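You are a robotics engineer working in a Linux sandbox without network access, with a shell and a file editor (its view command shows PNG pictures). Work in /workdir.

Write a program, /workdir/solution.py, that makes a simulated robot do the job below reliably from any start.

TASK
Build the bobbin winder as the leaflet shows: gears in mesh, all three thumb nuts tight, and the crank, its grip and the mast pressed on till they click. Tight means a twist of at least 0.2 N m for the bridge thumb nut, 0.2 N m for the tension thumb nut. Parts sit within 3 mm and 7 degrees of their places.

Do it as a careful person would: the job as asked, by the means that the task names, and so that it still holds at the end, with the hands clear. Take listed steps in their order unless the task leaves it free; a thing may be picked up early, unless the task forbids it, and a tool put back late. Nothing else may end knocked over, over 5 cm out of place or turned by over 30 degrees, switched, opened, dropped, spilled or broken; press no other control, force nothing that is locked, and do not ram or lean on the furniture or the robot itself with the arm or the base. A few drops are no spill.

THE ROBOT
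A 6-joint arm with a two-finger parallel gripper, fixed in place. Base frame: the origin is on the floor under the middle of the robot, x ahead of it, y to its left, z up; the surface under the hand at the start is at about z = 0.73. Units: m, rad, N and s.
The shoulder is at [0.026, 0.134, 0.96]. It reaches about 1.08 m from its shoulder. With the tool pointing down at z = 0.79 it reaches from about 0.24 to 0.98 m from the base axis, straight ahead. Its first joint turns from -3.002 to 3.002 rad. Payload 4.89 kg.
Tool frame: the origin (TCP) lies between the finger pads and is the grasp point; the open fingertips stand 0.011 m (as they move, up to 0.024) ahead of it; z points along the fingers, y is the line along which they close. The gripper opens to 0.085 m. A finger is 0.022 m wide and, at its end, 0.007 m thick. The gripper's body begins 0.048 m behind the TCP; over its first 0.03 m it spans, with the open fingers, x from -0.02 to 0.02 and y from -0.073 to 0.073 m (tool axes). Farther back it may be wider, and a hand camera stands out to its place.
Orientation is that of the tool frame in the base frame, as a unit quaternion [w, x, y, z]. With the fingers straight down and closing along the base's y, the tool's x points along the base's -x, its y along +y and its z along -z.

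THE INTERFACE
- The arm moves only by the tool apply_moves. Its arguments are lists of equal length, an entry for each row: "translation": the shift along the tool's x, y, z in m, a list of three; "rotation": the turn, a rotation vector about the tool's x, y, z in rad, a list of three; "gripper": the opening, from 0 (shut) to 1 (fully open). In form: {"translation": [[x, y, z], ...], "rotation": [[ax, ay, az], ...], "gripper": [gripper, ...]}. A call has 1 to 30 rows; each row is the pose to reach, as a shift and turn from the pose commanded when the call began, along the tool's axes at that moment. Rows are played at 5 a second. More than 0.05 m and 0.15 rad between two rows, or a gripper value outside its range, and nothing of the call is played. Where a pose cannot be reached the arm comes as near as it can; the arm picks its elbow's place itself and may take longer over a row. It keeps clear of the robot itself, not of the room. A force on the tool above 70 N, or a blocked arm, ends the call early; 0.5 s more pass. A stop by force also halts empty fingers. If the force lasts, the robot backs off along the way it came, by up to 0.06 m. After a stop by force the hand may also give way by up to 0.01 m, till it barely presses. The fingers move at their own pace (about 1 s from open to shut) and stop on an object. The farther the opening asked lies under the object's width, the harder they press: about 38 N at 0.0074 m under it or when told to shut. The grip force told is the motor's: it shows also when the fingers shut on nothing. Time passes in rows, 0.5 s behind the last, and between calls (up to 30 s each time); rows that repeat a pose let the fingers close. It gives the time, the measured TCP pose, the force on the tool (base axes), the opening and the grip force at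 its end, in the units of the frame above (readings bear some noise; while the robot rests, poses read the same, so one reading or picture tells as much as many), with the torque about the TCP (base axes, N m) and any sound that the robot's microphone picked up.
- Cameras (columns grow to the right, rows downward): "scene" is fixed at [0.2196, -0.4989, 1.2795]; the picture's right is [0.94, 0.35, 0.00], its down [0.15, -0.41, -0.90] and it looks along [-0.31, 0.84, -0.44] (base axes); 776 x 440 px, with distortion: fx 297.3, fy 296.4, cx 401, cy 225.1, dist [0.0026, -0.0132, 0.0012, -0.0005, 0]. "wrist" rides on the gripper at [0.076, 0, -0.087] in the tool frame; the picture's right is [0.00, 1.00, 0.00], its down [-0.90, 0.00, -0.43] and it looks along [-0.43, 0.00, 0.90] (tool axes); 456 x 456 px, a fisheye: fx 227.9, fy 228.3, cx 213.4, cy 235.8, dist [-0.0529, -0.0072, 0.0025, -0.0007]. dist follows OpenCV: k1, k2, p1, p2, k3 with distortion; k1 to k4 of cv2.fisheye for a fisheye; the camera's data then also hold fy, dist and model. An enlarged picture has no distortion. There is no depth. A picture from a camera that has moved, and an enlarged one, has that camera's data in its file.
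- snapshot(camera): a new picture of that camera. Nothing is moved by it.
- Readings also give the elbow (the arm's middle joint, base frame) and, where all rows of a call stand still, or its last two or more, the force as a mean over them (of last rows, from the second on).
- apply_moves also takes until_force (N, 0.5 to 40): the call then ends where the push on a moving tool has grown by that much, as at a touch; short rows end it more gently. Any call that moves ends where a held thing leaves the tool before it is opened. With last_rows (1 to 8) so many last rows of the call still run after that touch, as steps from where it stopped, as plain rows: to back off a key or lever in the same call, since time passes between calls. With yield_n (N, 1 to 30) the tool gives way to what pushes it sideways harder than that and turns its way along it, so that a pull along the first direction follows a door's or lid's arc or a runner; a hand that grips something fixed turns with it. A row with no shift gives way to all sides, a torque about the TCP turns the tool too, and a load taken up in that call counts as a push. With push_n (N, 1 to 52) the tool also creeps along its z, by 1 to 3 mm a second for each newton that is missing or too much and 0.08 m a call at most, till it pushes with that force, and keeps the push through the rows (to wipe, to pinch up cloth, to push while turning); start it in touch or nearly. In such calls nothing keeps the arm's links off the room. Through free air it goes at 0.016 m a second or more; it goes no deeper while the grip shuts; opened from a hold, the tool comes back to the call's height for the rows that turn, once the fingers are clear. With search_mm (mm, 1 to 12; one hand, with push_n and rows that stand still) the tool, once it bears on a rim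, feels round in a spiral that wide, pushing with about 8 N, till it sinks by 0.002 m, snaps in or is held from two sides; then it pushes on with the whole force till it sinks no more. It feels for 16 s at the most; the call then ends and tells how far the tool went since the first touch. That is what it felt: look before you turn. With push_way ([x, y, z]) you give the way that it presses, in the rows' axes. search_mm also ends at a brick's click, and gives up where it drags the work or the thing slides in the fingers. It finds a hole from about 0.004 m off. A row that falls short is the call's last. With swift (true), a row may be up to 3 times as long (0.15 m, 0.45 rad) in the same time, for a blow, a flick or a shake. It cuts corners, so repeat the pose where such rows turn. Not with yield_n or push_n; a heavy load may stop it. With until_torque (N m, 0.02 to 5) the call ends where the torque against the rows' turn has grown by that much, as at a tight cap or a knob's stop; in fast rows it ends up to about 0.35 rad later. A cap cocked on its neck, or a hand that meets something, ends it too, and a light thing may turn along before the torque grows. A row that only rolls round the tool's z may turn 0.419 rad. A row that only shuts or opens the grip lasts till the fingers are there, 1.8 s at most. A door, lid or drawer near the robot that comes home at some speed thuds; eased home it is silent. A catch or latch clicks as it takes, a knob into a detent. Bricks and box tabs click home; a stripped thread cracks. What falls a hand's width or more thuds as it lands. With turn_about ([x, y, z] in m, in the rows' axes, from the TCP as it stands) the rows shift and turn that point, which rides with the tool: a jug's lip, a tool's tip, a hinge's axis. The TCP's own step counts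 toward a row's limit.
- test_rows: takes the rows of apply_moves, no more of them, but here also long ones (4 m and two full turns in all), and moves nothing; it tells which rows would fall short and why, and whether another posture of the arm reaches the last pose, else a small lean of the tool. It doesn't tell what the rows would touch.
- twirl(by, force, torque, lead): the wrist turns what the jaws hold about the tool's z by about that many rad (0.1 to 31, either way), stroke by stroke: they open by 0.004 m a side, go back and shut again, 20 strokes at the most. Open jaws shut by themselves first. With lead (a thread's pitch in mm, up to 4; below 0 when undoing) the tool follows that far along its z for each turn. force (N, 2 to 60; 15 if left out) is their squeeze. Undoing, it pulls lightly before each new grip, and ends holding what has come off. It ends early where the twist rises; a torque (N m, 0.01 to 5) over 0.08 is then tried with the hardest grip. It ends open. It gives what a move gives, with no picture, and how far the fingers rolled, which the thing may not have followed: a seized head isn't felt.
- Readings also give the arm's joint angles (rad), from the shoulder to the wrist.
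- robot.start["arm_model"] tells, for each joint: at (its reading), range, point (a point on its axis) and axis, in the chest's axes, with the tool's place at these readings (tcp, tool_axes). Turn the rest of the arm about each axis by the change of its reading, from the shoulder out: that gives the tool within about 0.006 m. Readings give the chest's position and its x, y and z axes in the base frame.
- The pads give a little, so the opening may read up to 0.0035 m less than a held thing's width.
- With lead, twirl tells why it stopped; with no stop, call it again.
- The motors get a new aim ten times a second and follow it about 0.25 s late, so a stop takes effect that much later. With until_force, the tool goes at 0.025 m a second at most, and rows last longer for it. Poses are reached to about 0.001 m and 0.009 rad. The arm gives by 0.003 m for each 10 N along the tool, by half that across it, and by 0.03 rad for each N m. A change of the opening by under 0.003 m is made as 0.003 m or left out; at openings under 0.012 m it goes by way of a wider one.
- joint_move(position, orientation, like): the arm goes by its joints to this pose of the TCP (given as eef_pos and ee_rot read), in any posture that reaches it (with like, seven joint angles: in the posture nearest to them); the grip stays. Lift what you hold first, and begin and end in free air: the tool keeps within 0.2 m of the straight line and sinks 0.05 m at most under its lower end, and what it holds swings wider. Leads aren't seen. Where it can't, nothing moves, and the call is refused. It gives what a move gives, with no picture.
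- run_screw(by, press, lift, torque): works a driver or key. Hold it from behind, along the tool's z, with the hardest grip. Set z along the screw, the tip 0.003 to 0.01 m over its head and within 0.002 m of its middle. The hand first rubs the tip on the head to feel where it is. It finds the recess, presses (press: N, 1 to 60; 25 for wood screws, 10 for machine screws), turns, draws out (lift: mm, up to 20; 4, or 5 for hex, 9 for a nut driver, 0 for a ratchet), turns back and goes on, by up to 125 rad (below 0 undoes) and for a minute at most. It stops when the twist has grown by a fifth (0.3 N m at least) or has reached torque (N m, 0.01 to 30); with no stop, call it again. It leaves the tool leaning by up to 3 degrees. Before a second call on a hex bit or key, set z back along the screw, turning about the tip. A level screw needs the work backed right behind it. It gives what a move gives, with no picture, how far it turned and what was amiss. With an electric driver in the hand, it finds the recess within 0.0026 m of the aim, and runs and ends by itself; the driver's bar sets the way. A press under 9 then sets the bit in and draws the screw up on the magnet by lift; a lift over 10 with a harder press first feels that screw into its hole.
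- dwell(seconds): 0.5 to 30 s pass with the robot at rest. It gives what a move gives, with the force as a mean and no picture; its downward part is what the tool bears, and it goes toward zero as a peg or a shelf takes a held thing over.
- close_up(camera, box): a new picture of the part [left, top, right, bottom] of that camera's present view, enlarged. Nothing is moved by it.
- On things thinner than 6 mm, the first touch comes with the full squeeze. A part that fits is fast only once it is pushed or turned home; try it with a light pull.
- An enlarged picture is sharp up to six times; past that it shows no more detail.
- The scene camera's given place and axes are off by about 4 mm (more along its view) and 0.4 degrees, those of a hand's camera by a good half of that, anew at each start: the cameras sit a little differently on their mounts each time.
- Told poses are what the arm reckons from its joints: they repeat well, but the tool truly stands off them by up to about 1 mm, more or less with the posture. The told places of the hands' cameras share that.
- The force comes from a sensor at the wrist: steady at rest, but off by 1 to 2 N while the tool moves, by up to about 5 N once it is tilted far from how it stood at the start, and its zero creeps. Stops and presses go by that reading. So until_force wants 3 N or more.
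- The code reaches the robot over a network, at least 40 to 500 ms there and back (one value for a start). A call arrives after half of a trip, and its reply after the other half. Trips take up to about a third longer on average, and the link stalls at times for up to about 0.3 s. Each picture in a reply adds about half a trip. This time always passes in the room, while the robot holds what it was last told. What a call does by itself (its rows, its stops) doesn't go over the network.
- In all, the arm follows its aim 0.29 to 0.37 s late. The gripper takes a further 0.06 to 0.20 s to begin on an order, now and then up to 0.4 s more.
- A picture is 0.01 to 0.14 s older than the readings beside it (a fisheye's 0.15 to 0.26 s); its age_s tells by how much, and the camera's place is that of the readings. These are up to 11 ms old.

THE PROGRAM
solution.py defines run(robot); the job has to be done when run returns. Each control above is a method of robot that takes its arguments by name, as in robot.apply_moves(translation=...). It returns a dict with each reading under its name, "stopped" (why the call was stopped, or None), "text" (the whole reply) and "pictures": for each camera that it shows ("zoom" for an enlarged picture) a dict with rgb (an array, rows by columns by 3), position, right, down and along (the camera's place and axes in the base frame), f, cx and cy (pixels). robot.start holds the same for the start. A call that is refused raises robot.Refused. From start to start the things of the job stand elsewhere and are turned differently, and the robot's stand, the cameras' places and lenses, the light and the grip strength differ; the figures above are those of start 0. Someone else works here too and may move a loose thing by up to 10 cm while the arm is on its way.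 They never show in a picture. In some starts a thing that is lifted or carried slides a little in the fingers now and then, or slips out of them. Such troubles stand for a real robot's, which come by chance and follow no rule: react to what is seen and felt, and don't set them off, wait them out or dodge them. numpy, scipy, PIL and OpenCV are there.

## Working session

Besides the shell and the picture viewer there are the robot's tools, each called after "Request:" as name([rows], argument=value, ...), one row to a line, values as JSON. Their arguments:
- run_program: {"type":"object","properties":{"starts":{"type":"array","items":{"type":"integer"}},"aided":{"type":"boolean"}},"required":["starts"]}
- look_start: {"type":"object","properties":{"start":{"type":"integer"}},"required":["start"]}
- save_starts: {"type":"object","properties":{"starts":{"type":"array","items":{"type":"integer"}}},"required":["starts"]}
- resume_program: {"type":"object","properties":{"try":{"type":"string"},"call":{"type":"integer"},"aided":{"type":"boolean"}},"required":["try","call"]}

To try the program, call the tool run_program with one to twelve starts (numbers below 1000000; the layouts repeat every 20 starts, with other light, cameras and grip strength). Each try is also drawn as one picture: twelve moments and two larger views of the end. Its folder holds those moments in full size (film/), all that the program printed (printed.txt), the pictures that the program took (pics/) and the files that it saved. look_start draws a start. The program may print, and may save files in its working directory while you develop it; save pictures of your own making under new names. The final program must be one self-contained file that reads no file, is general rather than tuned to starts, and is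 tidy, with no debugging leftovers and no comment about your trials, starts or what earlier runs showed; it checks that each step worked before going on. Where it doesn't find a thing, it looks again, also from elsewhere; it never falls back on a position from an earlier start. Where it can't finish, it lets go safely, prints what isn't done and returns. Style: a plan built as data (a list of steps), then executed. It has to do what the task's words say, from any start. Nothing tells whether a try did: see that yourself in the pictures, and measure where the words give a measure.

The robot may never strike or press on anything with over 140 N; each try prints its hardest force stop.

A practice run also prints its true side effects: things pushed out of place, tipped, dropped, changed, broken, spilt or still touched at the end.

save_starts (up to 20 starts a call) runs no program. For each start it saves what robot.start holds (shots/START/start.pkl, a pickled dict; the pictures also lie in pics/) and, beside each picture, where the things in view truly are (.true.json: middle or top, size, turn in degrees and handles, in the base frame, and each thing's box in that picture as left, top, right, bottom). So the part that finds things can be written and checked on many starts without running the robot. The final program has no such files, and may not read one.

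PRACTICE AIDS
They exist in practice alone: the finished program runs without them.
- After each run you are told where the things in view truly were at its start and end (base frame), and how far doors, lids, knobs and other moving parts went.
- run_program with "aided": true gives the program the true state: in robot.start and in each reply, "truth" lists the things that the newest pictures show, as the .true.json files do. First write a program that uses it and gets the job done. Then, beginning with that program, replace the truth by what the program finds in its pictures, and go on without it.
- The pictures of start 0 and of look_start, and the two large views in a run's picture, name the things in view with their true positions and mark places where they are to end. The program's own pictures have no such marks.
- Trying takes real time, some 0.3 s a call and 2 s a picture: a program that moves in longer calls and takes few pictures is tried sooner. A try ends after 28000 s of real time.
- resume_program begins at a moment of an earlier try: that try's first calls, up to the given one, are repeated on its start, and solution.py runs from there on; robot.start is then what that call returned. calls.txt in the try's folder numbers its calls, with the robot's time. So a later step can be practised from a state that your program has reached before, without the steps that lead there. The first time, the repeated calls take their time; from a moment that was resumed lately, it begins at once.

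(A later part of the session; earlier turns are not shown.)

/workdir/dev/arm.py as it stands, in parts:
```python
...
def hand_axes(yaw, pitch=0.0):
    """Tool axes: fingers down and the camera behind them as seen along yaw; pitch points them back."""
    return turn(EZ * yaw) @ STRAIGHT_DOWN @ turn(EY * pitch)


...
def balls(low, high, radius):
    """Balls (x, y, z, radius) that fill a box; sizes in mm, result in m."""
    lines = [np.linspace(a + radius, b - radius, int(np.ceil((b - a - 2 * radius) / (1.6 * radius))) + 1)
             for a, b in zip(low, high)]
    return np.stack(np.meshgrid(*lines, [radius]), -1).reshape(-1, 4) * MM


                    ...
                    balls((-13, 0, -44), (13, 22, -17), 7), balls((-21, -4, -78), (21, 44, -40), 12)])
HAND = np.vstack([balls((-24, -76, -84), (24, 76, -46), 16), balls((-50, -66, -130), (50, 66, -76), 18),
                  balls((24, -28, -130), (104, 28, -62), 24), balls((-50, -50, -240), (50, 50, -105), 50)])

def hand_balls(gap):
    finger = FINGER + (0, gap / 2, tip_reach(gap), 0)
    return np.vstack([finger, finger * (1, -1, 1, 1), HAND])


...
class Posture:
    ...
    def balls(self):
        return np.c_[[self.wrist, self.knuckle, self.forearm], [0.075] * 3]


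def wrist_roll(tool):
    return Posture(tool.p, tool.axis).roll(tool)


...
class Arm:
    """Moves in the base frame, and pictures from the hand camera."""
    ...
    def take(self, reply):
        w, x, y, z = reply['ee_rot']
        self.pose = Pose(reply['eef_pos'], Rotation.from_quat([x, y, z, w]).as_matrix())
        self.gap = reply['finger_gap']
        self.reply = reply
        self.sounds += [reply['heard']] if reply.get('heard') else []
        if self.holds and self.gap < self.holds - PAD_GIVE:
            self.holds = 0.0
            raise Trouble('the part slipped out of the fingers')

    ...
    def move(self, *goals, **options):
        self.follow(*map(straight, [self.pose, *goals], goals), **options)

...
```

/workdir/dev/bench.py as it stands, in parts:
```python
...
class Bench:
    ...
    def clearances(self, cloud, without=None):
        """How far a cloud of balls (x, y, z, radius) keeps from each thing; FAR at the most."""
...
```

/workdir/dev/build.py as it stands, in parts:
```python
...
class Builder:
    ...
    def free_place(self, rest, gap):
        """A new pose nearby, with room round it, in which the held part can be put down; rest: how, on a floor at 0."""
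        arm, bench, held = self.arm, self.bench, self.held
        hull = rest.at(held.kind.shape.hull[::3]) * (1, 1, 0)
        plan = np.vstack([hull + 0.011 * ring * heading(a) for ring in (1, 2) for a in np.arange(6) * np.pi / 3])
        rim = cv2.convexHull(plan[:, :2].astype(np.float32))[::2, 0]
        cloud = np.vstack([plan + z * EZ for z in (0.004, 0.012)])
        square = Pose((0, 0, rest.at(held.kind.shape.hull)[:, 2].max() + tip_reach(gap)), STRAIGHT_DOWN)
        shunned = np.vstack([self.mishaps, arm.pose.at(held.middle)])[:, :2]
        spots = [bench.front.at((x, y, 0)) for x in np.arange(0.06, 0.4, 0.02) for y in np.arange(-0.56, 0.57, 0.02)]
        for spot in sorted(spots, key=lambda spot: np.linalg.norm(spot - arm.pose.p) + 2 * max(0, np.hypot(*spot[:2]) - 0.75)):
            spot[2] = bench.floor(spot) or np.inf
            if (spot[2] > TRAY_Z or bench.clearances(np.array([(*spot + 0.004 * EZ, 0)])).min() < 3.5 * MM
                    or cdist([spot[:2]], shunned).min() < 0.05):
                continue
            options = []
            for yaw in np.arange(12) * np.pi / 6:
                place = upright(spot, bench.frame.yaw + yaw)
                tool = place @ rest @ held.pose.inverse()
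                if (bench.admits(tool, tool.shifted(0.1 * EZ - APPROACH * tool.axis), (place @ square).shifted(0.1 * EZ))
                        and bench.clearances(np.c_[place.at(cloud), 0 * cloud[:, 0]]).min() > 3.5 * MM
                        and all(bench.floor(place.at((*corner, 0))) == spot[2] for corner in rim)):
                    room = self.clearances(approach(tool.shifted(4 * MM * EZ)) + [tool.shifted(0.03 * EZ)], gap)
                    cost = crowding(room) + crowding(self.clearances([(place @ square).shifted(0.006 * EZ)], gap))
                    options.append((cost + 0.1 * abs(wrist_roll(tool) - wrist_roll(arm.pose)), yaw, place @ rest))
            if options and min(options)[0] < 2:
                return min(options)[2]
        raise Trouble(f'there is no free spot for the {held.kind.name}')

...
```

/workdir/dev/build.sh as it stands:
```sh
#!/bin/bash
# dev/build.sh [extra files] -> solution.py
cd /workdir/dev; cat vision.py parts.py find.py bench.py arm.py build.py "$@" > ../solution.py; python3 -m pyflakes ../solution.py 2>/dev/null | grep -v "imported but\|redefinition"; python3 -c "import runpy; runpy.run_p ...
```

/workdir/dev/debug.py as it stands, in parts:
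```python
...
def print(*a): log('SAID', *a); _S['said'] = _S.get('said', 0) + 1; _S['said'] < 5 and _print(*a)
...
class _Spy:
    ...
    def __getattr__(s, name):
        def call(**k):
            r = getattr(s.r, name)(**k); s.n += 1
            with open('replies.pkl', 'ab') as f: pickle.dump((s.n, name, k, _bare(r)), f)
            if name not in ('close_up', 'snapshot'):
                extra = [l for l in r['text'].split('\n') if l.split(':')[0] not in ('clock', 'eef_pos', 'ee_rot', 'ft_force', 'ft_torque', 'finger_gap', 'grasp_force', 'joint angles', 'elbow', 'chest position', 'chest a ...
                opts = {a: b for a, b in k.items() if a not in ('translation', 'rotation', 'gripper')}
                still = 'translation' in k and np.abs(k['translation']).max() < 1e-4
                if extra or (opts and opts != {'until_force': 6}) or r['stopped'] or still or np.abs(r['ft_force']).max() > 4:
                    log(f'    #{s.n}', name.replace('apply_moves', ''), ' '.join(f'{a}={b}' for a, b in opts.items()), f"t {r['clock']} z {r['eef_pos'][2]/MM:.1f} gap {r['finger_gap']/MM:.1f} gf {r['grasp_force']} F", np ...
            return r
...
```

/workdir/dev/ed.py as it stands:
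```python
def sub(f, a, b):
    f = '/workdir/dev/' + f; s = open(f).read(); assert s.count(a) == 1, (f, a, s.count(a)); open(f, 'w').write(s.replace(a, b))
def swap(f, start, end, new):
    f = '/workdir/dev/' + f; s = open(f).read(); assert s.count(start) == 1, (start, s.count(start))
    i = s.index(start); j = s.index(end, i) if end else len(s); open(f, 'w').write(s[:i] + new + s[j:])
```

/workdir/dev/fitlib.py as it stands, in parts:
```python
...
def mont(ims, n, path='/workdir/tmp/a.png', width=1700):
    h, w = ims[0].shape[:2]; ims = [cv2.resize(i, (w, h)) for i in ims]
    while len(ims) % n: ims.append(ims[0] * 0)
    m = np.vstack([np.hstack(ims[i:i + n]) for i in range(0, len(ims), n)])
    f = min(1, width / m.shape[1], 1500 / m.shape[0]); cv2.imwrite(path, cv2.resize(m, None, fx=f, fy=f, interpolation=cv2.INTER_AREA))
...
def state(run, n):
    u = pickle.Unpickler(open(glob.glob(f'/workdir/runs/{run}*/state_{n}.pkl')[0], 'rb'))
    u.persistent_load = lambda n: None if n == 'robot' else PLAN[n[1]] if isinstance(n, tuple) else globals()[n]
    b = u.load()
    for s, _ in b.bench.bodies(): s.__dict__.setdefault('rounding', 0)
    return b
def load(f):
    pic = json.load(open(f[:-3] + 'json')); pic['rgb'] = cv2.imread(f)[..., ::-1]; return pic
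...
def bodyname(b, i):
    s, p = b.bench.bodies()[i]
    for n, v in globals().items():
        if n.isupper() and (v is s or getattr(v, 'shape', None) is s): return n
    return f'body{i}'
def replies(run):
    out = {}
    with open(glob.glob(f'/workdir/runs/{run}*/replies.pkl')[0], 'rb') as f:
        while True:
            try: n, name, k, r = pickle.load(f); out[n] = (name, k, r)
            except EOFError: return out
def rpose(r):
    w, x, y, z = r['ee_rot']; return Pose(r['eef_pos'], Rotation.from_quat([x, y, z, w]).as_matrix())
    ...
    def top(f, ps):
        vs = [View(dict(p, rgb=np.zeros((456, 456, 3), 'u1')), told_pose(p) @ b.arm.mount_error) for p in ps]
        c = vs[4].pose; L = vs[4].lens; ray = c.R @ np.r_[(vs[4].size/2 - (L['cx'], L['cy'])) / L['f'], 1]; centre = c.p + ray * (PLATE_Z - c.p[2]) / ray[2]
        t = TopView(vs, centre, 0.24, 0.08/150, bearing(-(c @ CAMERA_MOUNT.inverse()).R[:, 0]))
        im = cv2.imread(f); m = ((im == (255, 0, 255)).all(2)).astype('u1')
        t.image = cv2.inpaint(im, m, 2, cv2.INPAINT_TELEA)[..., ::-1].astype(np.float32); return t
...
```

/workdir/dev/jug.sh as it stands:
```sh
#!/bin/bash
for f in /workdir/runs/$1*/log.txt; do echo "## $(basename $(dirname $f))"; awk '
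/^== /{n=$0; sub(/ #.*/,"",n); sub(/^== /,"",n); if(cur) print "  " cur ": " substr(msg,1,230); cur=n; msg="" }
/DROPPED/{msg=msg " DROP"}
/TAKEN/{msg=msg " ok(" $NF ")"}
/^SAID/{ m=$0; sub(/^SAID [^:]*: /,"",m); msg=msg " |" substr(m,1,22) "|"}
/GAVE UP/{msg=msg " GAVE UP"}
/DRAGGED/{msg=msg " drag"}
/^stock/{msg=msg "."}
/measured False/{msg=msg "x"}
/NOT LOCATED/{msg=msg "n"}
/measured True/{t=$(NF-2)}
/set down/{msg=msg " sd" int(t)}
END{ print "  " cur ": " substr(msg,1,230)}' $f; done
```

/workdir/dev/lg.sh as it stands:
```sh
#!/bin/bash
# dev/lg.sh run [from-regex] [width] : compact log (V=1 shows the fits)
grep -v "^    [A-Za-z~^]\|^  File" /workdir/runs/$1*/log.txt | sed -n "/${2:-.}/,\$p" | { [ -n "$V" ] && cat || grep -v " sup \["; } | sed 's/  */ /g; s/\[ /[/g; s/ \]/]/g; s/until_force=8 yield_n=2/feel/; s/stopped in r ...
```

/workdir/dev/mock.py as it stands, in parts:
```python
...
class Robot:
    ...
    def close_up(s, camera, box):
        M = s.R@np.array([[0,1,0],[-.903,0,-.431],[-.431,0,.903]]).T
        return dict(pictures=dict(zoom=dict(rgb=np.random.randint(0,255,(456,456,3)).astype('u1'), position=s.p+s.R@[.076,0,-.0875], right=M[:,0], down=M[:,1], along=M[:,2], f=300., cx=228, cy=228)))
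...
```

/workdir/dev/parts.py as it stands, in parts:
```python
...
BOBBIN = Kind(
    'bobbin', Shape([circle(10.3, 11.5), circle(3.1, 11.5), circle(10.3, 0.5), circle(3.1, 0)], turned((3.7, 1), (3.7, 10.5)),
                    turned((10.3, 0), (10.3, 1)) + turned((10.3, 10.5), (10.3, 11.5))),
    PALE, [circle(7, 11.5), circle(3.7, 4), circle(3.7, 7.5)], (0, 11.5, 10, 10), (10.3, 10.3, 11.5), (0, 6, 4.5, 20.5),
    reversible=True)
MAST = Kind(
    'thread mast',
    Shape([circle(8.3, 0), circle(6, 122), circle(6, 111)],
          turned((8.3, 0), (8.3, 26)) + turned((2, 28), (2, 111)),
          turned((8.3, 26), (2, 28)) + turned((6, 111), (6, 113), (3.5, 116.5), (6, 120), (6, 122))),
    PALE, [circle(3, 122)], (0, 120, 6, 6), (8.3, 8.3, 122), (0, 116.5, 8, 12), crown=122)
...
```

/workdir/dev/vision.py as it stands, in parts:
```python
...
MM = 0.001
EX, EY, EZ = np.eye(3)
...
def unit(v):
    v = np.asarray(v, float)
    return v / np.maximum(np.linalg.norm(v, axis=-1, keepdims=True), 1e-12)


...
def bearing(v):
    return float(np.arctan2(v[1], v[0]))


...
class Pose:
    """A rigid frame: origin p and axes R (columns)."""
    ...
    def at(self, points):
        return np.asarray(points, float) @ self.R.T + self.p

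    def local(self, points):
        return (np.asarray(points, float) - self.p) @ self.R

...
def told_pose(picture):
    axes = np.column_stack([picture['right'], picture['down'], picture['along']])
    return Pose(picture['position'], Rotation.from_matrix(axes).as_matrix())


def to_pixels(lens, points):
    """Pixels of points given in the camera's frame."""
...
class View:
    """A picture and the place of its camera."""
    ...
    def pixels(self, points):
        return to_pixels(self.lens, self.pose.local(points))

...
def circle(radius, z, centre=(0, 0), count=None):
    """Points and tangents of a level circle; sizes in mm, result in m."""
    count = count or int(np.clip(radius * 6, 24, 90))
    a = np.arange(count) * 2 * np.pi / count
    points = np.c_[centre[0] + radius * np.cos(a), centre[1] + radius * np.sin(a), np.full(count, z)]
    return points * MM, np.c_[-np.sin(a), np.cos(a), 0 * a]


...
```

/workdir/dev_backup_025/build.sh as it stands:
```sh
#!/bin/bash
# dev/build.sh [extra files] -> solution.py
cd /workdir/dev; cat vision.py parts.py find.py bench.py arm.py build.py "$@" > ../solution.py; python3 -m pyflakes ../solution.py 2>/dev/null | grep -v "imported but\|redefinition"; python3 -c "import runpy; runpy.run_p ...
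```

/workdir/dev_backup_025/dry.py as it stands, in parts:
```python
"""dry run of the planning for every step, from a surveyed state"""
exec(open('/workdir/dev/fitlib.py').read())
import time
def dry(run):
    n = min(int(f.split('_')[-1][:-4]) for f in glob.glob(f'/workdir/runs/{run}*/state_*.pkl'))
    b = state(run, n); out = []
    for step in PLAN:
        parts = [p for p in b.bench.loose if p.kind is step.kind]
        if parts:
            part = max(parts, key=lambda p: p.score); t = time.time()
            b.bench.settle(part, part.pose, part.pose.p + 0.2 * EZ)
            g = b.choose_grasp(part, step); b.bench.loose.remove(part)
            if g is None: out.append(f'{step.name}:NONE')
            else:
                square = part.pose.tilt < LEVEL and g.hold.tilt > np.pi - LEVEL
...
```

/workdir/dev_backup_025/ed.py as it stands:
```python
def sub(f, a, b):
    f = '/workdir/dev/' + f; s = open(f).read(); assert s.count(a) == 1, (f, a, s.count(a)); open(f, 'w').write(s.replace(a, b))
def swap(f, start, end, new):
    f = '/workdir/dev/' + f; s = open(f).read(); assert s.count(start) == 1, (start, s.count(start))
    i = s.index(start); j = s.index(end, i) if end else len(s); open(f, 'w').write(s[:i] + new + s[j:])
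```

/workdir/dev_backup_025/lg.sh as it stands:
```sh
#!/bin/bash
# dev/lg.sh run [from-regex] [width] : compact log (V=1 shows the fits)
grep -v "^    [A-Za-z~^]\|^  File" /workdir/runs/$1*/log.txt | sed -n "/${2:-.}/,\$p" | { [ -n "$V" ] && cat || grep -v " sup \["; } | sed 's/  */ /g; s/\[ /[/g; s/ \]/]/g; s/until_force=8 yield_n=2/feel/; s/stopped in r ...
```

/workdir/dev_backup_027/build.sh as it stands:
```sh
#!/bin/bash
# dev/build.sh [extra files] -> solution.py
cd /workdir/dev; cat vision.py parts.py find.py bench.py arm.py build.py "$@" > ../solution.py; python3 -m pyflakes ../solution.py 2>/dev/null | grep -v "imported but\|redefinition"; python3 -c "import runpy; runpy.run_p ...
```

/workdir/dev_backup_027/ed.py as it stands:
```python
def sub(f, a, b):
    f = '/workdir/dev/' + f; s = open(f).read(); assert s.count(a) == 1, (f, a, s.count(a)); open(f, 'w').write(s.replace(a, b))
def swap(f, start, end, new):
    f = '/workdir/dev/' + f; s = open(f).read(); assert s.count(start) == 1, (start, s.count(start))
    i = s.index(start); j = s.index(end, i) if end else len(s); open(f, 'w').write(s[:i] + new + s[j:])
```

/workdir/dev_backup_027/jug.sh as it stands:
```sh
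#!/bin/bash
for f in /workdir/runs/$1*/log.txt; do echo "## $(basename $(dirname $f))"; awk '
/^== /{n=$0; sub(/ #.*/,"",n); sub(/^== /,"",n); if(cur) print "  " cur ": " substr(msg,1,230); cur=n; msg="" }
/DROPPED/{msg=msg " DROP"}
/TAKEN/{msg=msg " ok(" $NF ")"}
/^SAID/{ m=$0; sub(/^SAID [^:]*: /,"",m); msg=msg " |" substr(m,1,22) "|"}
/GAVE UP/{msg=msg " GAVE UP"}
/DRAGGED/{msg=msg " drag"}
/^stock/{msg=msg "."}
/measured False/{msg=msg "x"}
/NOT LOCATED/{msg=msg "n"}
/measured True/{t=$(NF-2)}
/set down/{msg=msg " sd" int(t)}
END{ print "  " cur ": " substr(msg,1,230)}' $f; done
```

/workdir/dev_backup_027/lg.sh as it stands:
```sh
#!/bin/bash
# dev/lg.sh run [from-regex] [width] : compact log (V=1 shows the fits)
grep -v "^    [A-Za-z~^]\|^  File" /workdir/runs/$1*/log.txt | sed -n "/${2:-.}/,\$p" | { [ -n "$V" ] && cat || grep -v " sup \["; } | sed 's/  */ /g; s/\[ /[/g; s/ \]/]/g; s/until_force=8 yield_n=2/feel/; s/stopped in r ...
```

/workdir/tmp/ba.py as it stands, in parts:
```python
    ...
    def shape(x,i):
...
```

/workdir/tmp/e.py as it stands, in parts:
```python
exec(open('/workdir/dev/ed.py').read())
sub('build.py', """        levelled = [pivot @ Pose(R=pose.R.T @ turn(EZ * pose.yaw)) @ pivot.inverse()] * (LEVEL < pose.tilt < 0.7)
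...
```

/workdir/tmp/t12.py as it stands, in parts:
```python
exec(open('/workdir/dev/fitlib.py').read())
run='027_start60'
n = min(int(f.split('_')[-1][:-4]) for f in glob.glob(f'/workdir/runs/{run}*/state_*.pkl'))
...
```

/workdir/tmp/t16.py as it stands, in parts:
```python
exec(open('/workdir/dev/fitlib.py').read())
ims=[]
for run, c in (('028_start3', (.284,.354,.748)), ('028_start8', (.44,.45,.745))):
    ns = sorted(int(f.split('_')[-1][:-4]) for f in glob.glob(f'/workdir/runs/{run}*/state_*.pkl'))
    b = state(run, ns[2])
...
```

Request:
run_program(starts=[2,6,14], aided=true)

```text
start 2: the program ran to its end; ended at 910 s after 312 calls; force stops 0; side effects: none; picture: runs/029_start2/film.png
truly, at the start (base frame, m): winder base middle [0.436, 0.374, 0.765], turned 74.0 degrees; large gear middle [0.724, 0.219, 0.762], turned -43.0 degrees; middle gear middle [0.639, 0.117, 0.748], turned -112.0 degrees; spindle gear middle [0.695, 0.098, 0.755], turned -126.0 degrees; bridge spacer middle [0.571, 0.277, 0.737], turned -145.0 degrees; bridge spacer middle [0.53, 0.112, 0.744], turned 169.0 degrees; gear bridge middle [0.605, 0.215, 0.748], turned 47.0 degrees; bare steel bobbin middle [0.263, 0.557, 0.743], turned 87.0 degrees; tension disc middle [0.196, 0.556, 0.747], turned -45.0 degrees; tension disc middle [0.247, 0.506, 0.747], turned -45.0 degrees; tension felt middle [0.145, 0.607, 0.747], turned -45.0 degrees; tension spring middle [0.291, 0.631, 0.744], turned 35.0 degrees; cone holder middle [0.202, 0.647, 0.753], turned -45.0 degrees; small thread cone middle [0.431, 0.714, 0.769], turned 29.0 degrees; bridge thumb nut middle [0.814, 0.181, 0.744], turned 32.0 degrees; bridge thumb nut middle [0.188, 0.719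, 0.74], turned 75.0 degrees
truly, at the end (base frame, m): winder base middle [0.436, 0.374, 0.765], turned 74.0 degrees; large gear middle [0.574, 0.39, 0.755], turned 70.0 degrees; middle gear middle [0.639, 0.117, 0.748], turned -112.0 degrees; spindle gear middle [0.695, 0.098, 0.755], turned -126.0 degrees; bridge spacer middle [0.571, 0.277, 0.737], turned -145.0 degrees; bridge spacer middle [0.53, 0.112, 0.744], turned 169.0 degrees; gear bridge middle [0.746, -0.005, 0.733], turned 45.0 degrees; bare steel bobbin middle [0.504, 0.546, 0.736], turned 86.0 degrees; tension disc middle [0.196, 0.556, 0.747], turned -45.0 degrees; tension disc middle [0.247, 0.506, 0.747], turned -45.0 degrees; tension felt middle [0.145, 0.607, 0.747], turned -45.0 degrees; tension spring middle [0.291, 0.631, 0.744], turned 35.0 degrees; cone holder middle [0.202, 0.647, 0.753], turned -45.0 degrees; small thread cone middle [0.431, 0.714, 0.769], turned 29.0 degrees; bridge thumb nut middle [0.814, 0.181, 0.744], turned 32.0 degrees; bridge thumb nut middle [0.188, 0.719, 0.74], turned 75.0 degrees
The bobbin winder is built.

start 6: the program ran to its end; ended at 837 s after 291 calls; force stops 0; side effects: none; picture: runs/029_start6/film.png
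truly, at the start (base frame, m): winder base middle [0.404, 0.399, 0.765], turned -151.0 degrees; large gear middle [0.707, 0.277, 0.762], turned -47.0 degrees; middle gear middle [0.629, 0.235, 0.748], turned -47.0 degrees; spindle gear middle [0.691, 0.196, 0.755], turned 143.0 degrees; bridge spacer middle [0.59, 0.21, 0.744], turned 46.0 degrees; bridge spacer middle [0.599, 0.166, 0.744], turned -3.0 degrees; gear bridge middle [0.575, 0.275, 0.748], turned 43.0 degrees; bare steel bobbin middle [0.264, 0.647, 0.743], turned -50.0 degrees; tension disc middle [0.161, 0.592, 0.747], turned -45.0 degrees; tension disc middle [0.211, 0.541, 0.747], turned -45.0 degrees; tension felt middle [0.11, 0.643, 0.747], turned -45.0 degrees; tension spring middle [0.156, 0.536, 0.744], turned 111.0 degrees; cone holder middle [0.166, 0.682, 0.753], turned -45.0 degrees; small thread cone middle [0.348, 0.733, 0.769], turned 85.0 degrees; bridge thumb nut middle [0.674, 0.13, 0.744], turned -170.0 degrees; bridge thumb nut middle [0.223, 0.617, 0.744], turned -139.0 degrees
truly, at the end (base frame, m): winder base middle [0.404, 0.399, 0.765], turned -151.0 degrees; large gear middle [0.042, 0.745, 0.755], turned 45.0 degrees; gear bridge middle [0.719, 0.064, 0.733], turned 46.0 degrees; bare steel bobbin middle [0.267, 0.631, 0.743], turned -7.0 degrees; tension disc middle [0.161, 0.592, 0.747], turned -45.0 degrees; tension disc middle [0.211, 0.541, 0.747], turned -45.0 degrees; tension felt middle [0.11, 0.643, 0.747], turned -45.0 degrees; tension spring middle [0.156, 0.536, 0.744], turned 111.0 degrees; cone holder middle [0.166, 0.682, 0.753], turned -45.0 degrees; small thread cone middle [0.348, 0.733, 0.769], turned 85.0 degrees; bridge thumb nut middle [0.223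, 0.617, 0.744], turned -139.0 degrees; winder crank middle [0.409, 0.268, 0.743], turned -103.0 degrees; crank grip middle [0.774, 0.212, 0.747], turned -70.0 degrees; tension thumb nut middle [0.042, 0.543, 0.74], turned -47.0 degrees; thread mast middle [0.299, 0.674, 0.798], turned -45.0 degrees; tension parts tray middle [0.194, 0.626, 0.74], turned -45.0 degrees
bobbin: the fingers did not get hold of the bobbin
bobbin: the fingers did not get hold of the bobbin
bobbin: the fingers did not get hold of the bobbin
bobbin: the fingers did not get hold of the bobbin

start 14: the program ran to its end; ended at 742 s after 365 calls; force stops 0; side effects: none; picture: runs/029_start14/film.png
truly, at the start (base frame, m): winder base middle [0.426, 0.55, 0.765], turned 21.0 degrees; large gear middle [0.742, 0.368, 0.762], turned -44.0 degrees; middle gear middle [0.636, 0.278, 0.748], turned -83.0 degrees; spindle gear middle [0.802, 0.312, 0.755], turned -25.0 degrees; bridge spacer middle [0.568, 0.419, 0.737], turned -31.0 degrees; bridge spacer middle [0.458, 0.275, 0.737], turned 111.0 degrees; gear bridge middle [0.611, 0.359, 0.748], turned 46.0 degrees; bare steel bobbin middle [0.124, 0.673, 0.743], turned 1.0 degrees; tension disc middle [0.196, 0.698, 0.747], turned -45.0 degrees; tension disc middle [0.247, 0.647, 0.747], turned -45.0 degrees; tension felt middle [0.145, 0.749, 0.747], turned -45.0 degrees; tension spring middle [0.175, 0.774, 0.744], turned -9.0 degrees; cone holder middle [0.254, 0.757, 0.753], turned 66.0 degrees; small thread cone middle [0.406, 0.89, 0.769], turned -99.0 degrees; bridge thumb nut middle [0.722, 0.282, 0.744], turned -130.0 degrees; bridge thumb nut middle [0.161, 0.603, 0.744], turned -62.0 degrees
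truly, at the end (base frame, m): winder base middle [0.426, 0.55, 0.765], turned 21.0 degrees; large gear middle [0.743, 0.103, 0.755], turned -75.0 degrees; middle gear middle [0.636, 0.278, 0.748], turned -83.0 degrees; spindle gear middle [0.802, 0.312, 0.755], turned -25.0 degrees; bridge spacer middle [0.568, 0.419, 0.737], turned -31.0 degrees; bridge spacer middle [0.458, 0.275, 0.737], turned 111.0 degrees; gear bridge middle [0.843, 0.173, 0.733], turned -104.0 degrees; bare steel bobbin middle [0.475, 0.373, 0.736], turned -178.0 degrees; tension disc middle [0.196, 0.698, 0.747], turned -45.0 degrees; tension disc middle [0.247, 0.647, 0.747], turned -45.0 degrees; tension felt middle [0.145, 0.749, 0.747], turned -45.0 degrees; tension spring middle [0.175, 0.774, 0.744], turned -9.0 degrees; cone holder middle [0.254, 0.757, 0.753], turned 66.0 degrees; small thread cone middle [0.406, 0.89, 0.769], turned -99.0 degrees; bridge thumb nut middle [0.722, 0.282, 0.744], turned -130.0 degrees; bridge thumb nut middle [0.161, 0.603, 0.744], turned -62.0 degrees
The bobbin winder is built.
```

```bash
cd /workdir && dev/jug.sh 029; dev/lg.sh 029_start6 "== bobbin" 190 | head -40
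```

```text
## 029_start14
  crank:  ok(0) DROP. ok(0) sd0
  bridge:  ok(0) DROP. ok(3) sd4
  large gear:  ok(0) DROP. sd16 ok(0) sd0
  crank:  ok(0) DROP......... ok(0) sd0
  bridge:  ok(0) DROP. sd15 ok(0) sd0
  bobbin:  ok(0) DROP. ok(0) sd0 |SAID The bobbin winder|
## 029_start2
  crank:  ok(0) DROP. ok(0) sd0
  bridge:  ok(0) DROP. sd6 ok(0) sd0
  large gear:  ok(0) DROP.. sd13 ok(0) sd0
  crank:  ok(0) |SAID the part slipped | DROP. ok(0) sd3
  bridge:  ok(0) |SAID the part slipped | DROP. sd19 ok(0) sd0
  bobbin:  ok(0) DROP. sd0 ok(0) sd0 |SAID The bobbin winder|
## 029_start6
  crank:  ok(0) DROP. ok(0) sd0
  bridge:  ok(0) DROP. ok(0) sd0
  large gear:  ok(0) DROP. sd10 ok(0) sd0
  crank:  ok(0) DROP. ok(0) sd0
  bridge:  ok(0) DROP. ok(3) sd3
  bobbin:  sd0 |the fingers did not ge| |the fingers did not ge| sd1 |the fingers did not ge| |the fingers did not ge| GAVE UP |SAID The bobbin winder|
== bobbin #238 t=600.1 real 687
 grasp [263.63 647.95 737.] yaw 1.3 tilt 0.2 sc 0.82 cost 4.19 gap 30 pitch 12 roll -0.30 [1.25 -0. 28.14]
 measured True [263.77 647.89 737.01] yaw 1.3 tilt 0.0 sc 0.77
 #245 t 640.4 z 764.1 gap 20.4 gf 48.8 F [0. 0.2 0.8] Tz -0.01 
 held [1.14 -0.25 27.52] tilt 12.2 yaw -135.9 sc 0.75
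 set down
 #249 until_force=4 t 649.5 z 764.2 gap 20.4 gf 48.5 F [-0.2 0.3 1.] Tz 0.01 STOP: touch 
 #250 t 651.1 z 764.2 gap 30.0 gf 0.1 F [0.1 0.1 0.3] Tz 0.01 
 grasp [254.39 702.97 737.] yaw -43.6 tilt 0.0 sc 0.45 cost 2.31 gap 30 pitch 0 roll -1.91 [-5. 0. 26.77]
 measured True [254.22 702.85 737.] yaw -43.6 tilt 0.0 sc 0.89
 #256 until_force=6 t 668.2 z 775.7 gap 30.5 gf 0.0 F [0.3 0.4 0.6] Tz -0.02 STOP: touch 
 #257 t 669.4 z 775.9 gap 30.5 gf 0.1 F [0.8 0.3 0.3] Tz -0.03 
SAID bobbin: the fingers did not get hold of the bobbin
 grasp [254.13 702.96 737.] yaw -43.6 tilt 0.0 sc 0.89 cost 5.09 gap 30 pitch 0 roll -1.39 [-5. 0. 26.77]
 measured True [254.28 702.91 737.01] yaw -43.6 tilt 0.0 sc 0.88
 #263 until_force=6 t 711.7 z 775.6 gap 30.7 gf 0.1 F [-0.1 0. 0.1] Tz -0.01 STOP: touch 
 #264 t 712.9 z 775.7 gap 30.7 gf 0.0 F [-0.1 0.3 -0.4] Tz -0.01 
SAID bobbin: the fingers did not get hold of the bobbin
 grasp [254.27 702.98 737.01] yaw -43.6 tilt 0.0 sc 0.88 cost 6.93 gap 30 pitch 24 roll -0.36 [2.44 0. 29.25]
 measured True [254.56 702.76 737.42] yaw -43.6 tilt 1.6 sc 0.70
 #271 t 758.1 z 764.7 gap 19.7 gf 48.2 F [-0.4 0.2 1.6] Tz -0.05 
 held [1.61 -0.05 29.39] tilt 24.0 yaw -88.6 sc 0.78
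 set down
 #275 until_force=4 t 771.0 z 764.7 gap 19.7 gf 48.2 F [0.3 0.6 0.7] Tz -0.02 STOP: touch 
 #276 t 772.4 z 764.7 gap 30.5 gf 0.1 F [0.2 0.4 -0.3] Tz -0.01 
 grasp [267.32 631.43 737.] yaw 46.4 tilt 0.0 sc 0.45 cost 2.40 gap 30 pitch 0 roll -0.27 [-5. 0. 26.77]
 measured True [267.32 631.4 737.] yaw 46.4 tilt 0.0 sc 0.96
 #282 until_force=6 t 790.8 z 775.7 gap 30.7 gf 0.0 F [0.2 0.6 0.2] Tz -0.01 STOP: touch 
 #283 t 792.0 z 775.9 gap 30.7 gf 0.1 F [0. 0.7 0.3] Tz 0.0 
SAID bobbin: the fingers did not get hold of the bobbin
 grasp [267.2 631.26 737.] yaw 46.4 tilt 0.0 sc 0.96 cost 5.33 gap 30 pitch 0 roll -0.00 [-5. -0. 25.27]
 measured True [267.27 631.22 737.] yaw 46.4 tilt 0.0 sc 0.94
 #289 until_force=6 t 833.9 z 775.6 gap 30.5 gf 0.1 F [0.1 0.5 0.3] Tz 0.0 STOP: touch 
 #290 t 835.1 z 776.0 gap 30.5 gf 0.1 F [-0.3 0.4 0.8] Tz 0.0 
SAID bobbin: the fingers did not get hold of the bobbin
GAVE UP bobbin
SAID The bobbin winder is built.
end real 1002
```

```bash
cd /workdir && cat > tmp/t17.py <<'EOF'
exec(open('/workdir/dev/fitlib.py').read())
for run, st, ns in (('029_start6', 238, (244, 256, 263, 270, 282, 289)),):
    R = replies(run); b = state(run, st)
    mast = [p for p in b.bench.loose if p.kind is MAST][0]; print('mast', mast.pose.p/MM)
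    for n in ns:
        t = rpose(R[n][2]); top = t.local(mast.pose.at([0,0,.122]))
        cl = b.clearances([t], R[n][2]['finger_gap'], [p for p in b.bench.loose if p.kind is BOBBIN][0])
        print(n, bool(R[n][2]['stopped']), 'mast top in tool', top/MM, 'r', np.hypot(*top[:2])/MM, bodyname(b, cl.argmin()), cl.min()/MM, R[n][2]['ft_torque'])
run='027_start60'; R = replies(run)
for n in R:
    if R[n][1].get('until_force')==6 and R[n][2]['stopped']:
        st = max(int(f.split('_')[-1][:-4]) for f in glob.glob(f'/workdir/runs/{run}*/state_*.pkl') if int(f.split('_')[-1][:-4]) < n)
        b = state(run, st); mast = [p for p in b.bench.loose if p.kind is MAST][0]
        t = rpose(R[n][2]); top = t.local(mast.pose.at([0,0,.122])); print(run, n, top/MM, np.hypot(*top[:2])/MM)
EOF
python3 tmp/t17.py; ls start0/pics shots | head -30
```

```text
mast [298.56 675.12 737.  ]
244 False mast top in tool [-67.83  -5.14 -82.49] r 68.02242232909231 body6 2.3660126007973865 [-0.04, 0.07, 0.0]
256 True mast top in tool [-55.77  12.08 -83.03] r 57.061089599329236 MAST 5.303736675038129 [-0.07, 0.05, -0.02]
263 True mast top in tool [-55.5  -14.67 -83.23] r 57.40335049912547 MAST 4.063368779850348 [-0.01, -0.02, -0.01]
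270 False mast top in tool [-58.25 -54.11 -75.86] r 79.50673989934344 body6 1.4538534330229576 [-0.05, -0.01, -0.05]
282 True mast top in tool [-58.45   8.8  -83.18] r 59.11092256074667 MAST 6.399572929948569 [-0.07, 0.05, -0.01]
289 True mast top in tool [-58.94  -5.62 -83.03] r 59.20519517105333 MAST 6.133163225455138 [-0.08, 0.02, 0.0]
027_start60 320 [-54.05   9.63 -83.57] 54.899698082871744
shots:
0
1
10
11
12
13
14
15
16
17
18
19
2
3
4
5
6
7
8
9

start0/pics:
000_scene.json
000_scene.png
000_wrist.json
000_wrist.png
```

```bash
cd /workdir && cat > tmp/hand.py <<'EOF'

def run(robot):
    import pickle
    arm = Arm(robot); out = []
    cam = robot.start['pictures']['scene']; cp = told_pose(cam)
    p = np.array([0.40, 0.02, 1.10])
    side = bearing(p - cp.p)
    for yaw in (side + np.pi / 2, side - np.pi / 2 + 0.0, side, side + np.pi * 0.75):
        tool = Pose(p, hand_axes(yaw))
        if abs(wrist_roll(tool)) > 2.9: print('skip', yaw); continue
        arm.move(tool, gap=0.03)
        lens = {k: v for k, v in cam.items() if k != 'rgb'}
        c = to_pixels(lens, cp.local(arm.pose.at([0, 0, -0.11])))
        pic = robot.close_up(camera='scene', box=[float(v) for v in (c[0] - 110, max(0, c[1] - 90), c[0] + 110, c[1] + 90)])['pictures']['zoom']
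        out.append((pic, arm.pose.p, arm.pose.R))
    pickle.dump(out, open('hand.pkl', 'wb'))
EOF
cp tmp/hand.py dev/hand.py && dev/build.sh hand.py
```

```text
(no output)
```

Request:
run_program(starts=[0], aided=true)

```text
start 0: the program ran to its end; ended at 16 s after 7 calls; force stops 0; side effects: none; picture: runs/030_start0/film.png
truly, at the start (base frame, m): winder base middle [0.403, 0.361, 0.765], turned 82.0 degrees; large gear middle [0.733, 0.154, 0.762], turned -16.0 degrees; middle gear middle [0.571, 0.105, 0.748], turned -119.0 degrees; spindle gear middle [0.664, 0.103, 0.755], turned -45.0 degrees; bridge spacer middle [0.531, 0.23, 0.737], turned -24.0 degrees; bridge spacer middle [0.444, 0.146, 0.737], turned -52.0 degrees; gear bridge middle [0.564, 0.186, 0.748], turned 45.0 degrees; bare steel bobbin middle [0.203, 0.564, 0.743], turned -44.0 degrees; tension disc middle [0.153, 0.52, 0.747], turned -46.0 degrees; tension disc middle [0.203, 0.468, 0.747], turned -46.0 degrees; tension felt middle [0.102, 0.571, 0.747], turned -46.0 degrees; tension spring middle [0.082, 0.479, 0.744], turned 119.0 degrees; cone holder middle [0.159, 0.61, 0.753], turned -46.0 degrees; small thread cone middle [0.339, 0.746, 0.769], turned 59.0 degrees; bridge thumb nut middle [0.649, 0.017, 0.744], turned 13.0 degrees; bridge thumb nut middle [0.243, 0.514, 0.744], turned -94.0 degrees
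truly, at the end (base frame, m): winder base middle [0.403, 0.361, 0.765], turned 82.0 degrees; large gear middle [0.733, 0.154, 0.762], turned -16.0 degrees; middle gear middle [0.571, 0.105, 0.748], turned -119.0 degrees; spindle gear middle [0.664, 0.103, 0.755], turned -45.0 degrees; bridge spacer middle [0.531, 0.23, 0.737], turned -24.0 degrees; bridge spacer middle [0.444, 0.146, 0.737], turned -52.0 degrees; gear bridge middle [0.564, 0.186, 0.748], turned 45.0 degrees; bare steel bobbin middle [0.203, 0.564, 0.743], turned -44.0 degrees; tension disc middle [0.153, 0.52, 0.747], turned -46.0 degrees; tension disc middle [0.203, 0.468, 0.747], turned -46.0 degrees; tension felt middle [0.102, 0.571, 0.747], turned -46.0 degrees; tension spring middle [0.082, 0.479, 0.744], turned 119.0 degrees; cone holder middle [0.159, 0.61, 0.753], turned -46.0 degrees; small thread cone middle [0.339, 0.746, 0.769], turned 59.0 degrees; bridge thumb nut middle [0.649, 0.017, 0.744], turned 13.0 degrees; bridge thumb nut middle [0.243, 0.514, 0.744], turned -94.0 degrees
skip 2.807005316567128
```

```bash
cd /workdir && cat > tmp/t18.py <<'EOF'
exec(open('/workdir/dev/fitlib.py').read())
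ims = []
for p, tp, tR in pickle.load(open('/workdir/runs/030_start0/hand.pkl','rb')):
    v = View(p, told_pose(p)); tool = Pose(tp, tR)
    k = 1500 / p['rgb'].shape[1] * 0.56
    im = cv2.resize(((p['rgb']/255.)**0.6*255).astype('u1'), None, fx=k, fy=k, interpolation=cv2.INTER_CUBIC)[..., ::-1].copy()
    ray = tool.local(v.pose.p); across = unit(np.cross(EZ, ray)); print(across)
    for z in range(-240, 1, 20):
        for s in range(-120, 121, 20):
            q = (v.pixels(tool.at(across * s * MM + EZ * z * MM)) + .5) * k
            cv2.circle(im, tuple(map(int, q)), 2 if s and z % 100 else 4, (0, 0, 255), -1)
    hb = hand_balls(0.03); m = np.zeros(im.shape[:2], 'u1')
    for b in hb:
        w = tool.at(b[:3]); q = (v.pixels(w) + .5) * k
        cv2.circle(m, tuple(map(int, q)), int(b[3] * k * v.lens['f'] / v.pose.local(w)[2]), 1, -1)
    cv2.drawContours(im, cv2.findContours(m, cv2.RETR_EXTERNAL, cv2.CHAIN_APPROX_NONE)[0], -1, (0, 255, 0), 1)
    ims.append(im)
mont(ims, 2)
EOF
python3 tmp/t18.py
```

```text
[ 1.  0. -0.]
[ 0.01  1.   -0.  ]
[-0.7  -0.71  0.  ]
```

View /workdir/tmp/a.png

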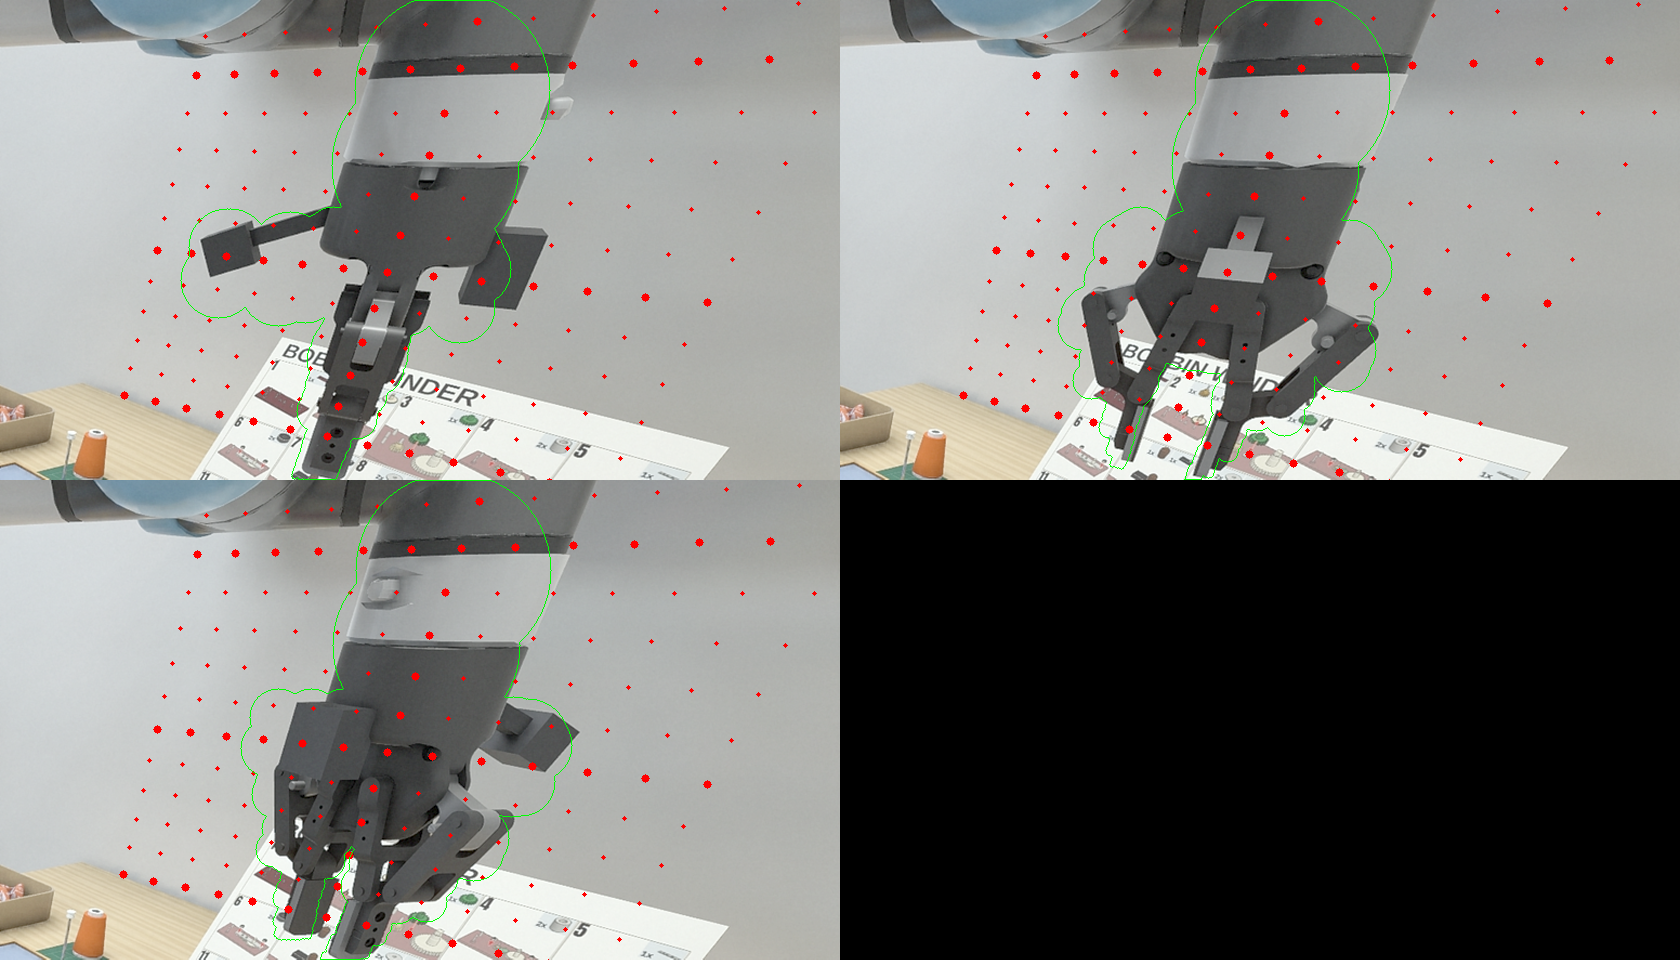

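```bash
cd /workdir && rm dev/hand.py && python3 - <<'EOF'
exec(open('/workdir/dev/ed.py').read())
swap('arm.py', "HAND = np.vstack([", "\n\n\ndef hand_balls", """HAND = np.vstack([balls((-24, -76, -102), (24, 76, -46), 16), balls((-45, -45, -135), (45, 45, -94), 18),
                  balls((-61, -22, -130), (-24, 22, -79), 8), balls((36, -26, -132), (104, 26, -72), 16),
                  balls((-50, -50, -240), (50, 50, -105), 50)])""")
EOF
python3 tmp/t18.py; python3 tmp/t17.py | head -7 | cut -c1-150
```

```text
[ 1.  0. -0.]
[ 0.01  1.   -0.  ]
[-0.7  -0.71  0.  ]
mast [298.56 675.12 737.  ]
244 False mast top in tool [-67.83  -5.14 -82.49] r 68.02242232909231 MAST 1.5428459526666982 [-0.04, 0.07, 0.0]
256 True mast top in tool [-55.77  12.08 -83.03] r 57.061089599329236 MAST -4.058573540164888 [-0.07, 0.05, -0.02]
263 True mast top in tool [-55.5  -14.67 -83.23] r 57.40335049912547 MAST -4.246048158976161 [-0.01, -0.02, -0.01]
270 False mast top in tool [-58.25 -54.11 -75.86] r 79.50673989934344 body6 1.4538534330229576 [-0.05, -0.01, -0.05]
282 True mast top in tool [-58.45   8.8  -83.18] r 59.11092256074667 MAST -4.103542480762979 [-0.07, 0.05, -0.01]
289 True mast top in tool [-58.94  -5.62 -83.03] r 59.20519517105333 MAST -4.072846197126228 [-0.08, 0.02, 0.0]
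```

View /workdir/tmp/a.png

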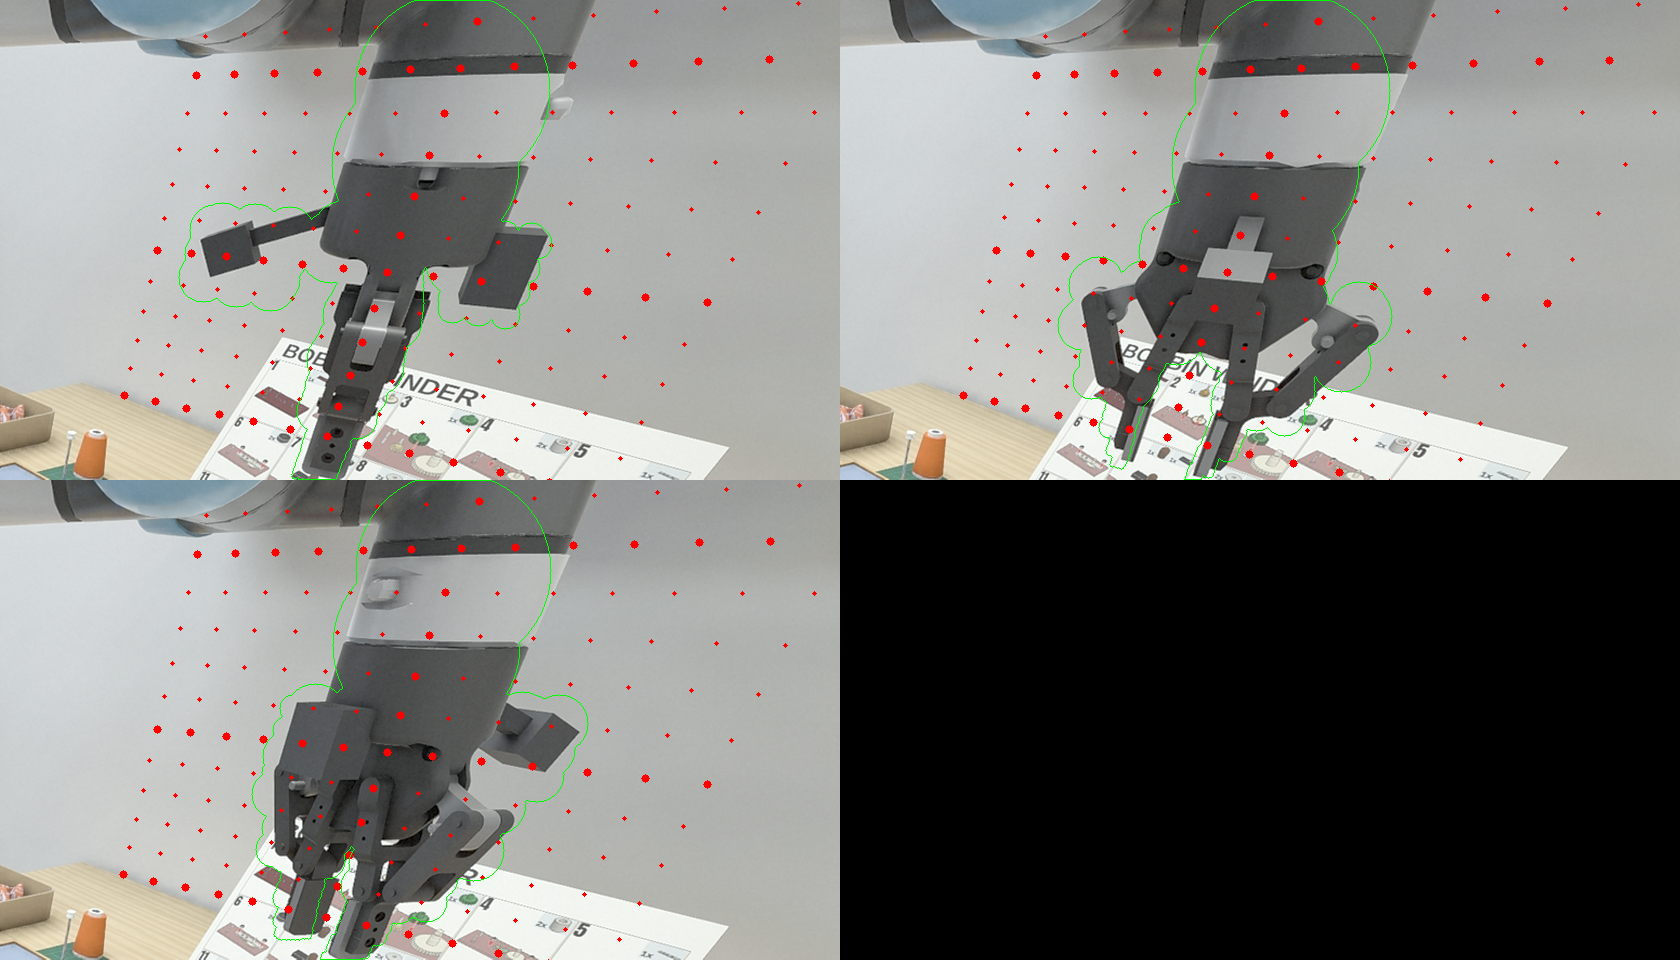

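```bash
cd /workdir && sed -i 's/if options and min(options)\[0\] < 2:/if options and min(options)[0] < 1.6:/' dev/build.py && ls -d runs/02[4-9]_* | tr '\n' ' '; (python3 dev/dry.py 027_start60 027_start61 027_start62 027_start63 027_start64 028_start3 028_start8 028_start12 > tmp/d1.txt 2>&1 &  python3 dev/dry.py 027_start65 027_start66 027_start67 029_start2 029_start6 029_start14 028_start17 > tmp/d2.txt 2>&1; wait); cat tmp/d1.txt tmp/d2.txt
```

```text
runs/024_start35 runs/024_start36 runs/024_start37 runs/024_start38 runs/024_start39 runs/024_start43 runs/024_start48 runs/024_start52 runs/025_start0 runs/025_start1 runs/025_start2 runs/025_start3 runs/025_start4 runs/025_start5 runs/026_start6 runs/026_start7 runs/026_start8 runs/026_start9 runs/027_start60 runs/027_start61 runs/027_start62 runs/027_start63 runs/027_start64 runs/027_start65 runs/027_start66 runs/027_start67 runs/028_start12 runs/028_start17 runs/028_start3 runs/028_start8 runs/029_start14 runs/029_start2 runs/029_start6 027_start60 crank grip:6.0/0.0/p60/7s
027_start61 right spacer:2.4/0.0/p0/2s  crank grip:4.6/0.0/p48/1s  tension thumb nut:1.7/0.0/p0/0s
027_start62 right thumb nut:3.7/0.0/p24/7s  crank grip:5.5/0.0/p60/6s
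027_start63 crank:0.8/0.0/p0/0s  crank grip:6.1/0.0/p60/5s
027_start64 right thumb nut:1.9/0.0/p0/1s  crank grip:4.4/0.0/p60/1s
028_start3 crank:0.8/0.0/p0/0s  crank grip:6.1/0.0/p60/5s
028_start8 right thumb nut:2.1/0.0/p0/1s  crank:1.0/0.0/p0/0s  crank grip:1.1/0.0/p0/0s
028_start12 left spacer:3.1/0.5/p0/6s
027_start65 crank grip:7.0/0.0/p72/2s  spring:2.1/0.0/p0/3s
027_start66 crank grip:6.1/0.0/p60/4s  tension thumb nut:1.7/0.0/p0/1s  bobbin:2.7/0.2/p0/6s
027_start67 right thumb nut:0.4/0.0/p0/0s  tension thumb nut:3.9/0.0/p36/8s
029_start2 right thumb nut:3.7/0.0/p36/7s  crank grip:5.9/0.0/p60/6s
029_start6 crank grip:6.1/0.0/p60/5s  tension thumb nut:1.8/0.0/p0/1s  bobbin:3.1/0.2/p0/7s
029_start14 crank grip:4.5/0.0/p48/1s  thread cone:2.6/0.0/p24/0s
028_start17 crank grip:6.2/0.0/p60/5s
```

```bash
cd /workdir && dev/build.sh debug.py && rm -rf dev_backup_031 && cp -r dev dev_backup_031
```

```text
(no output)
```

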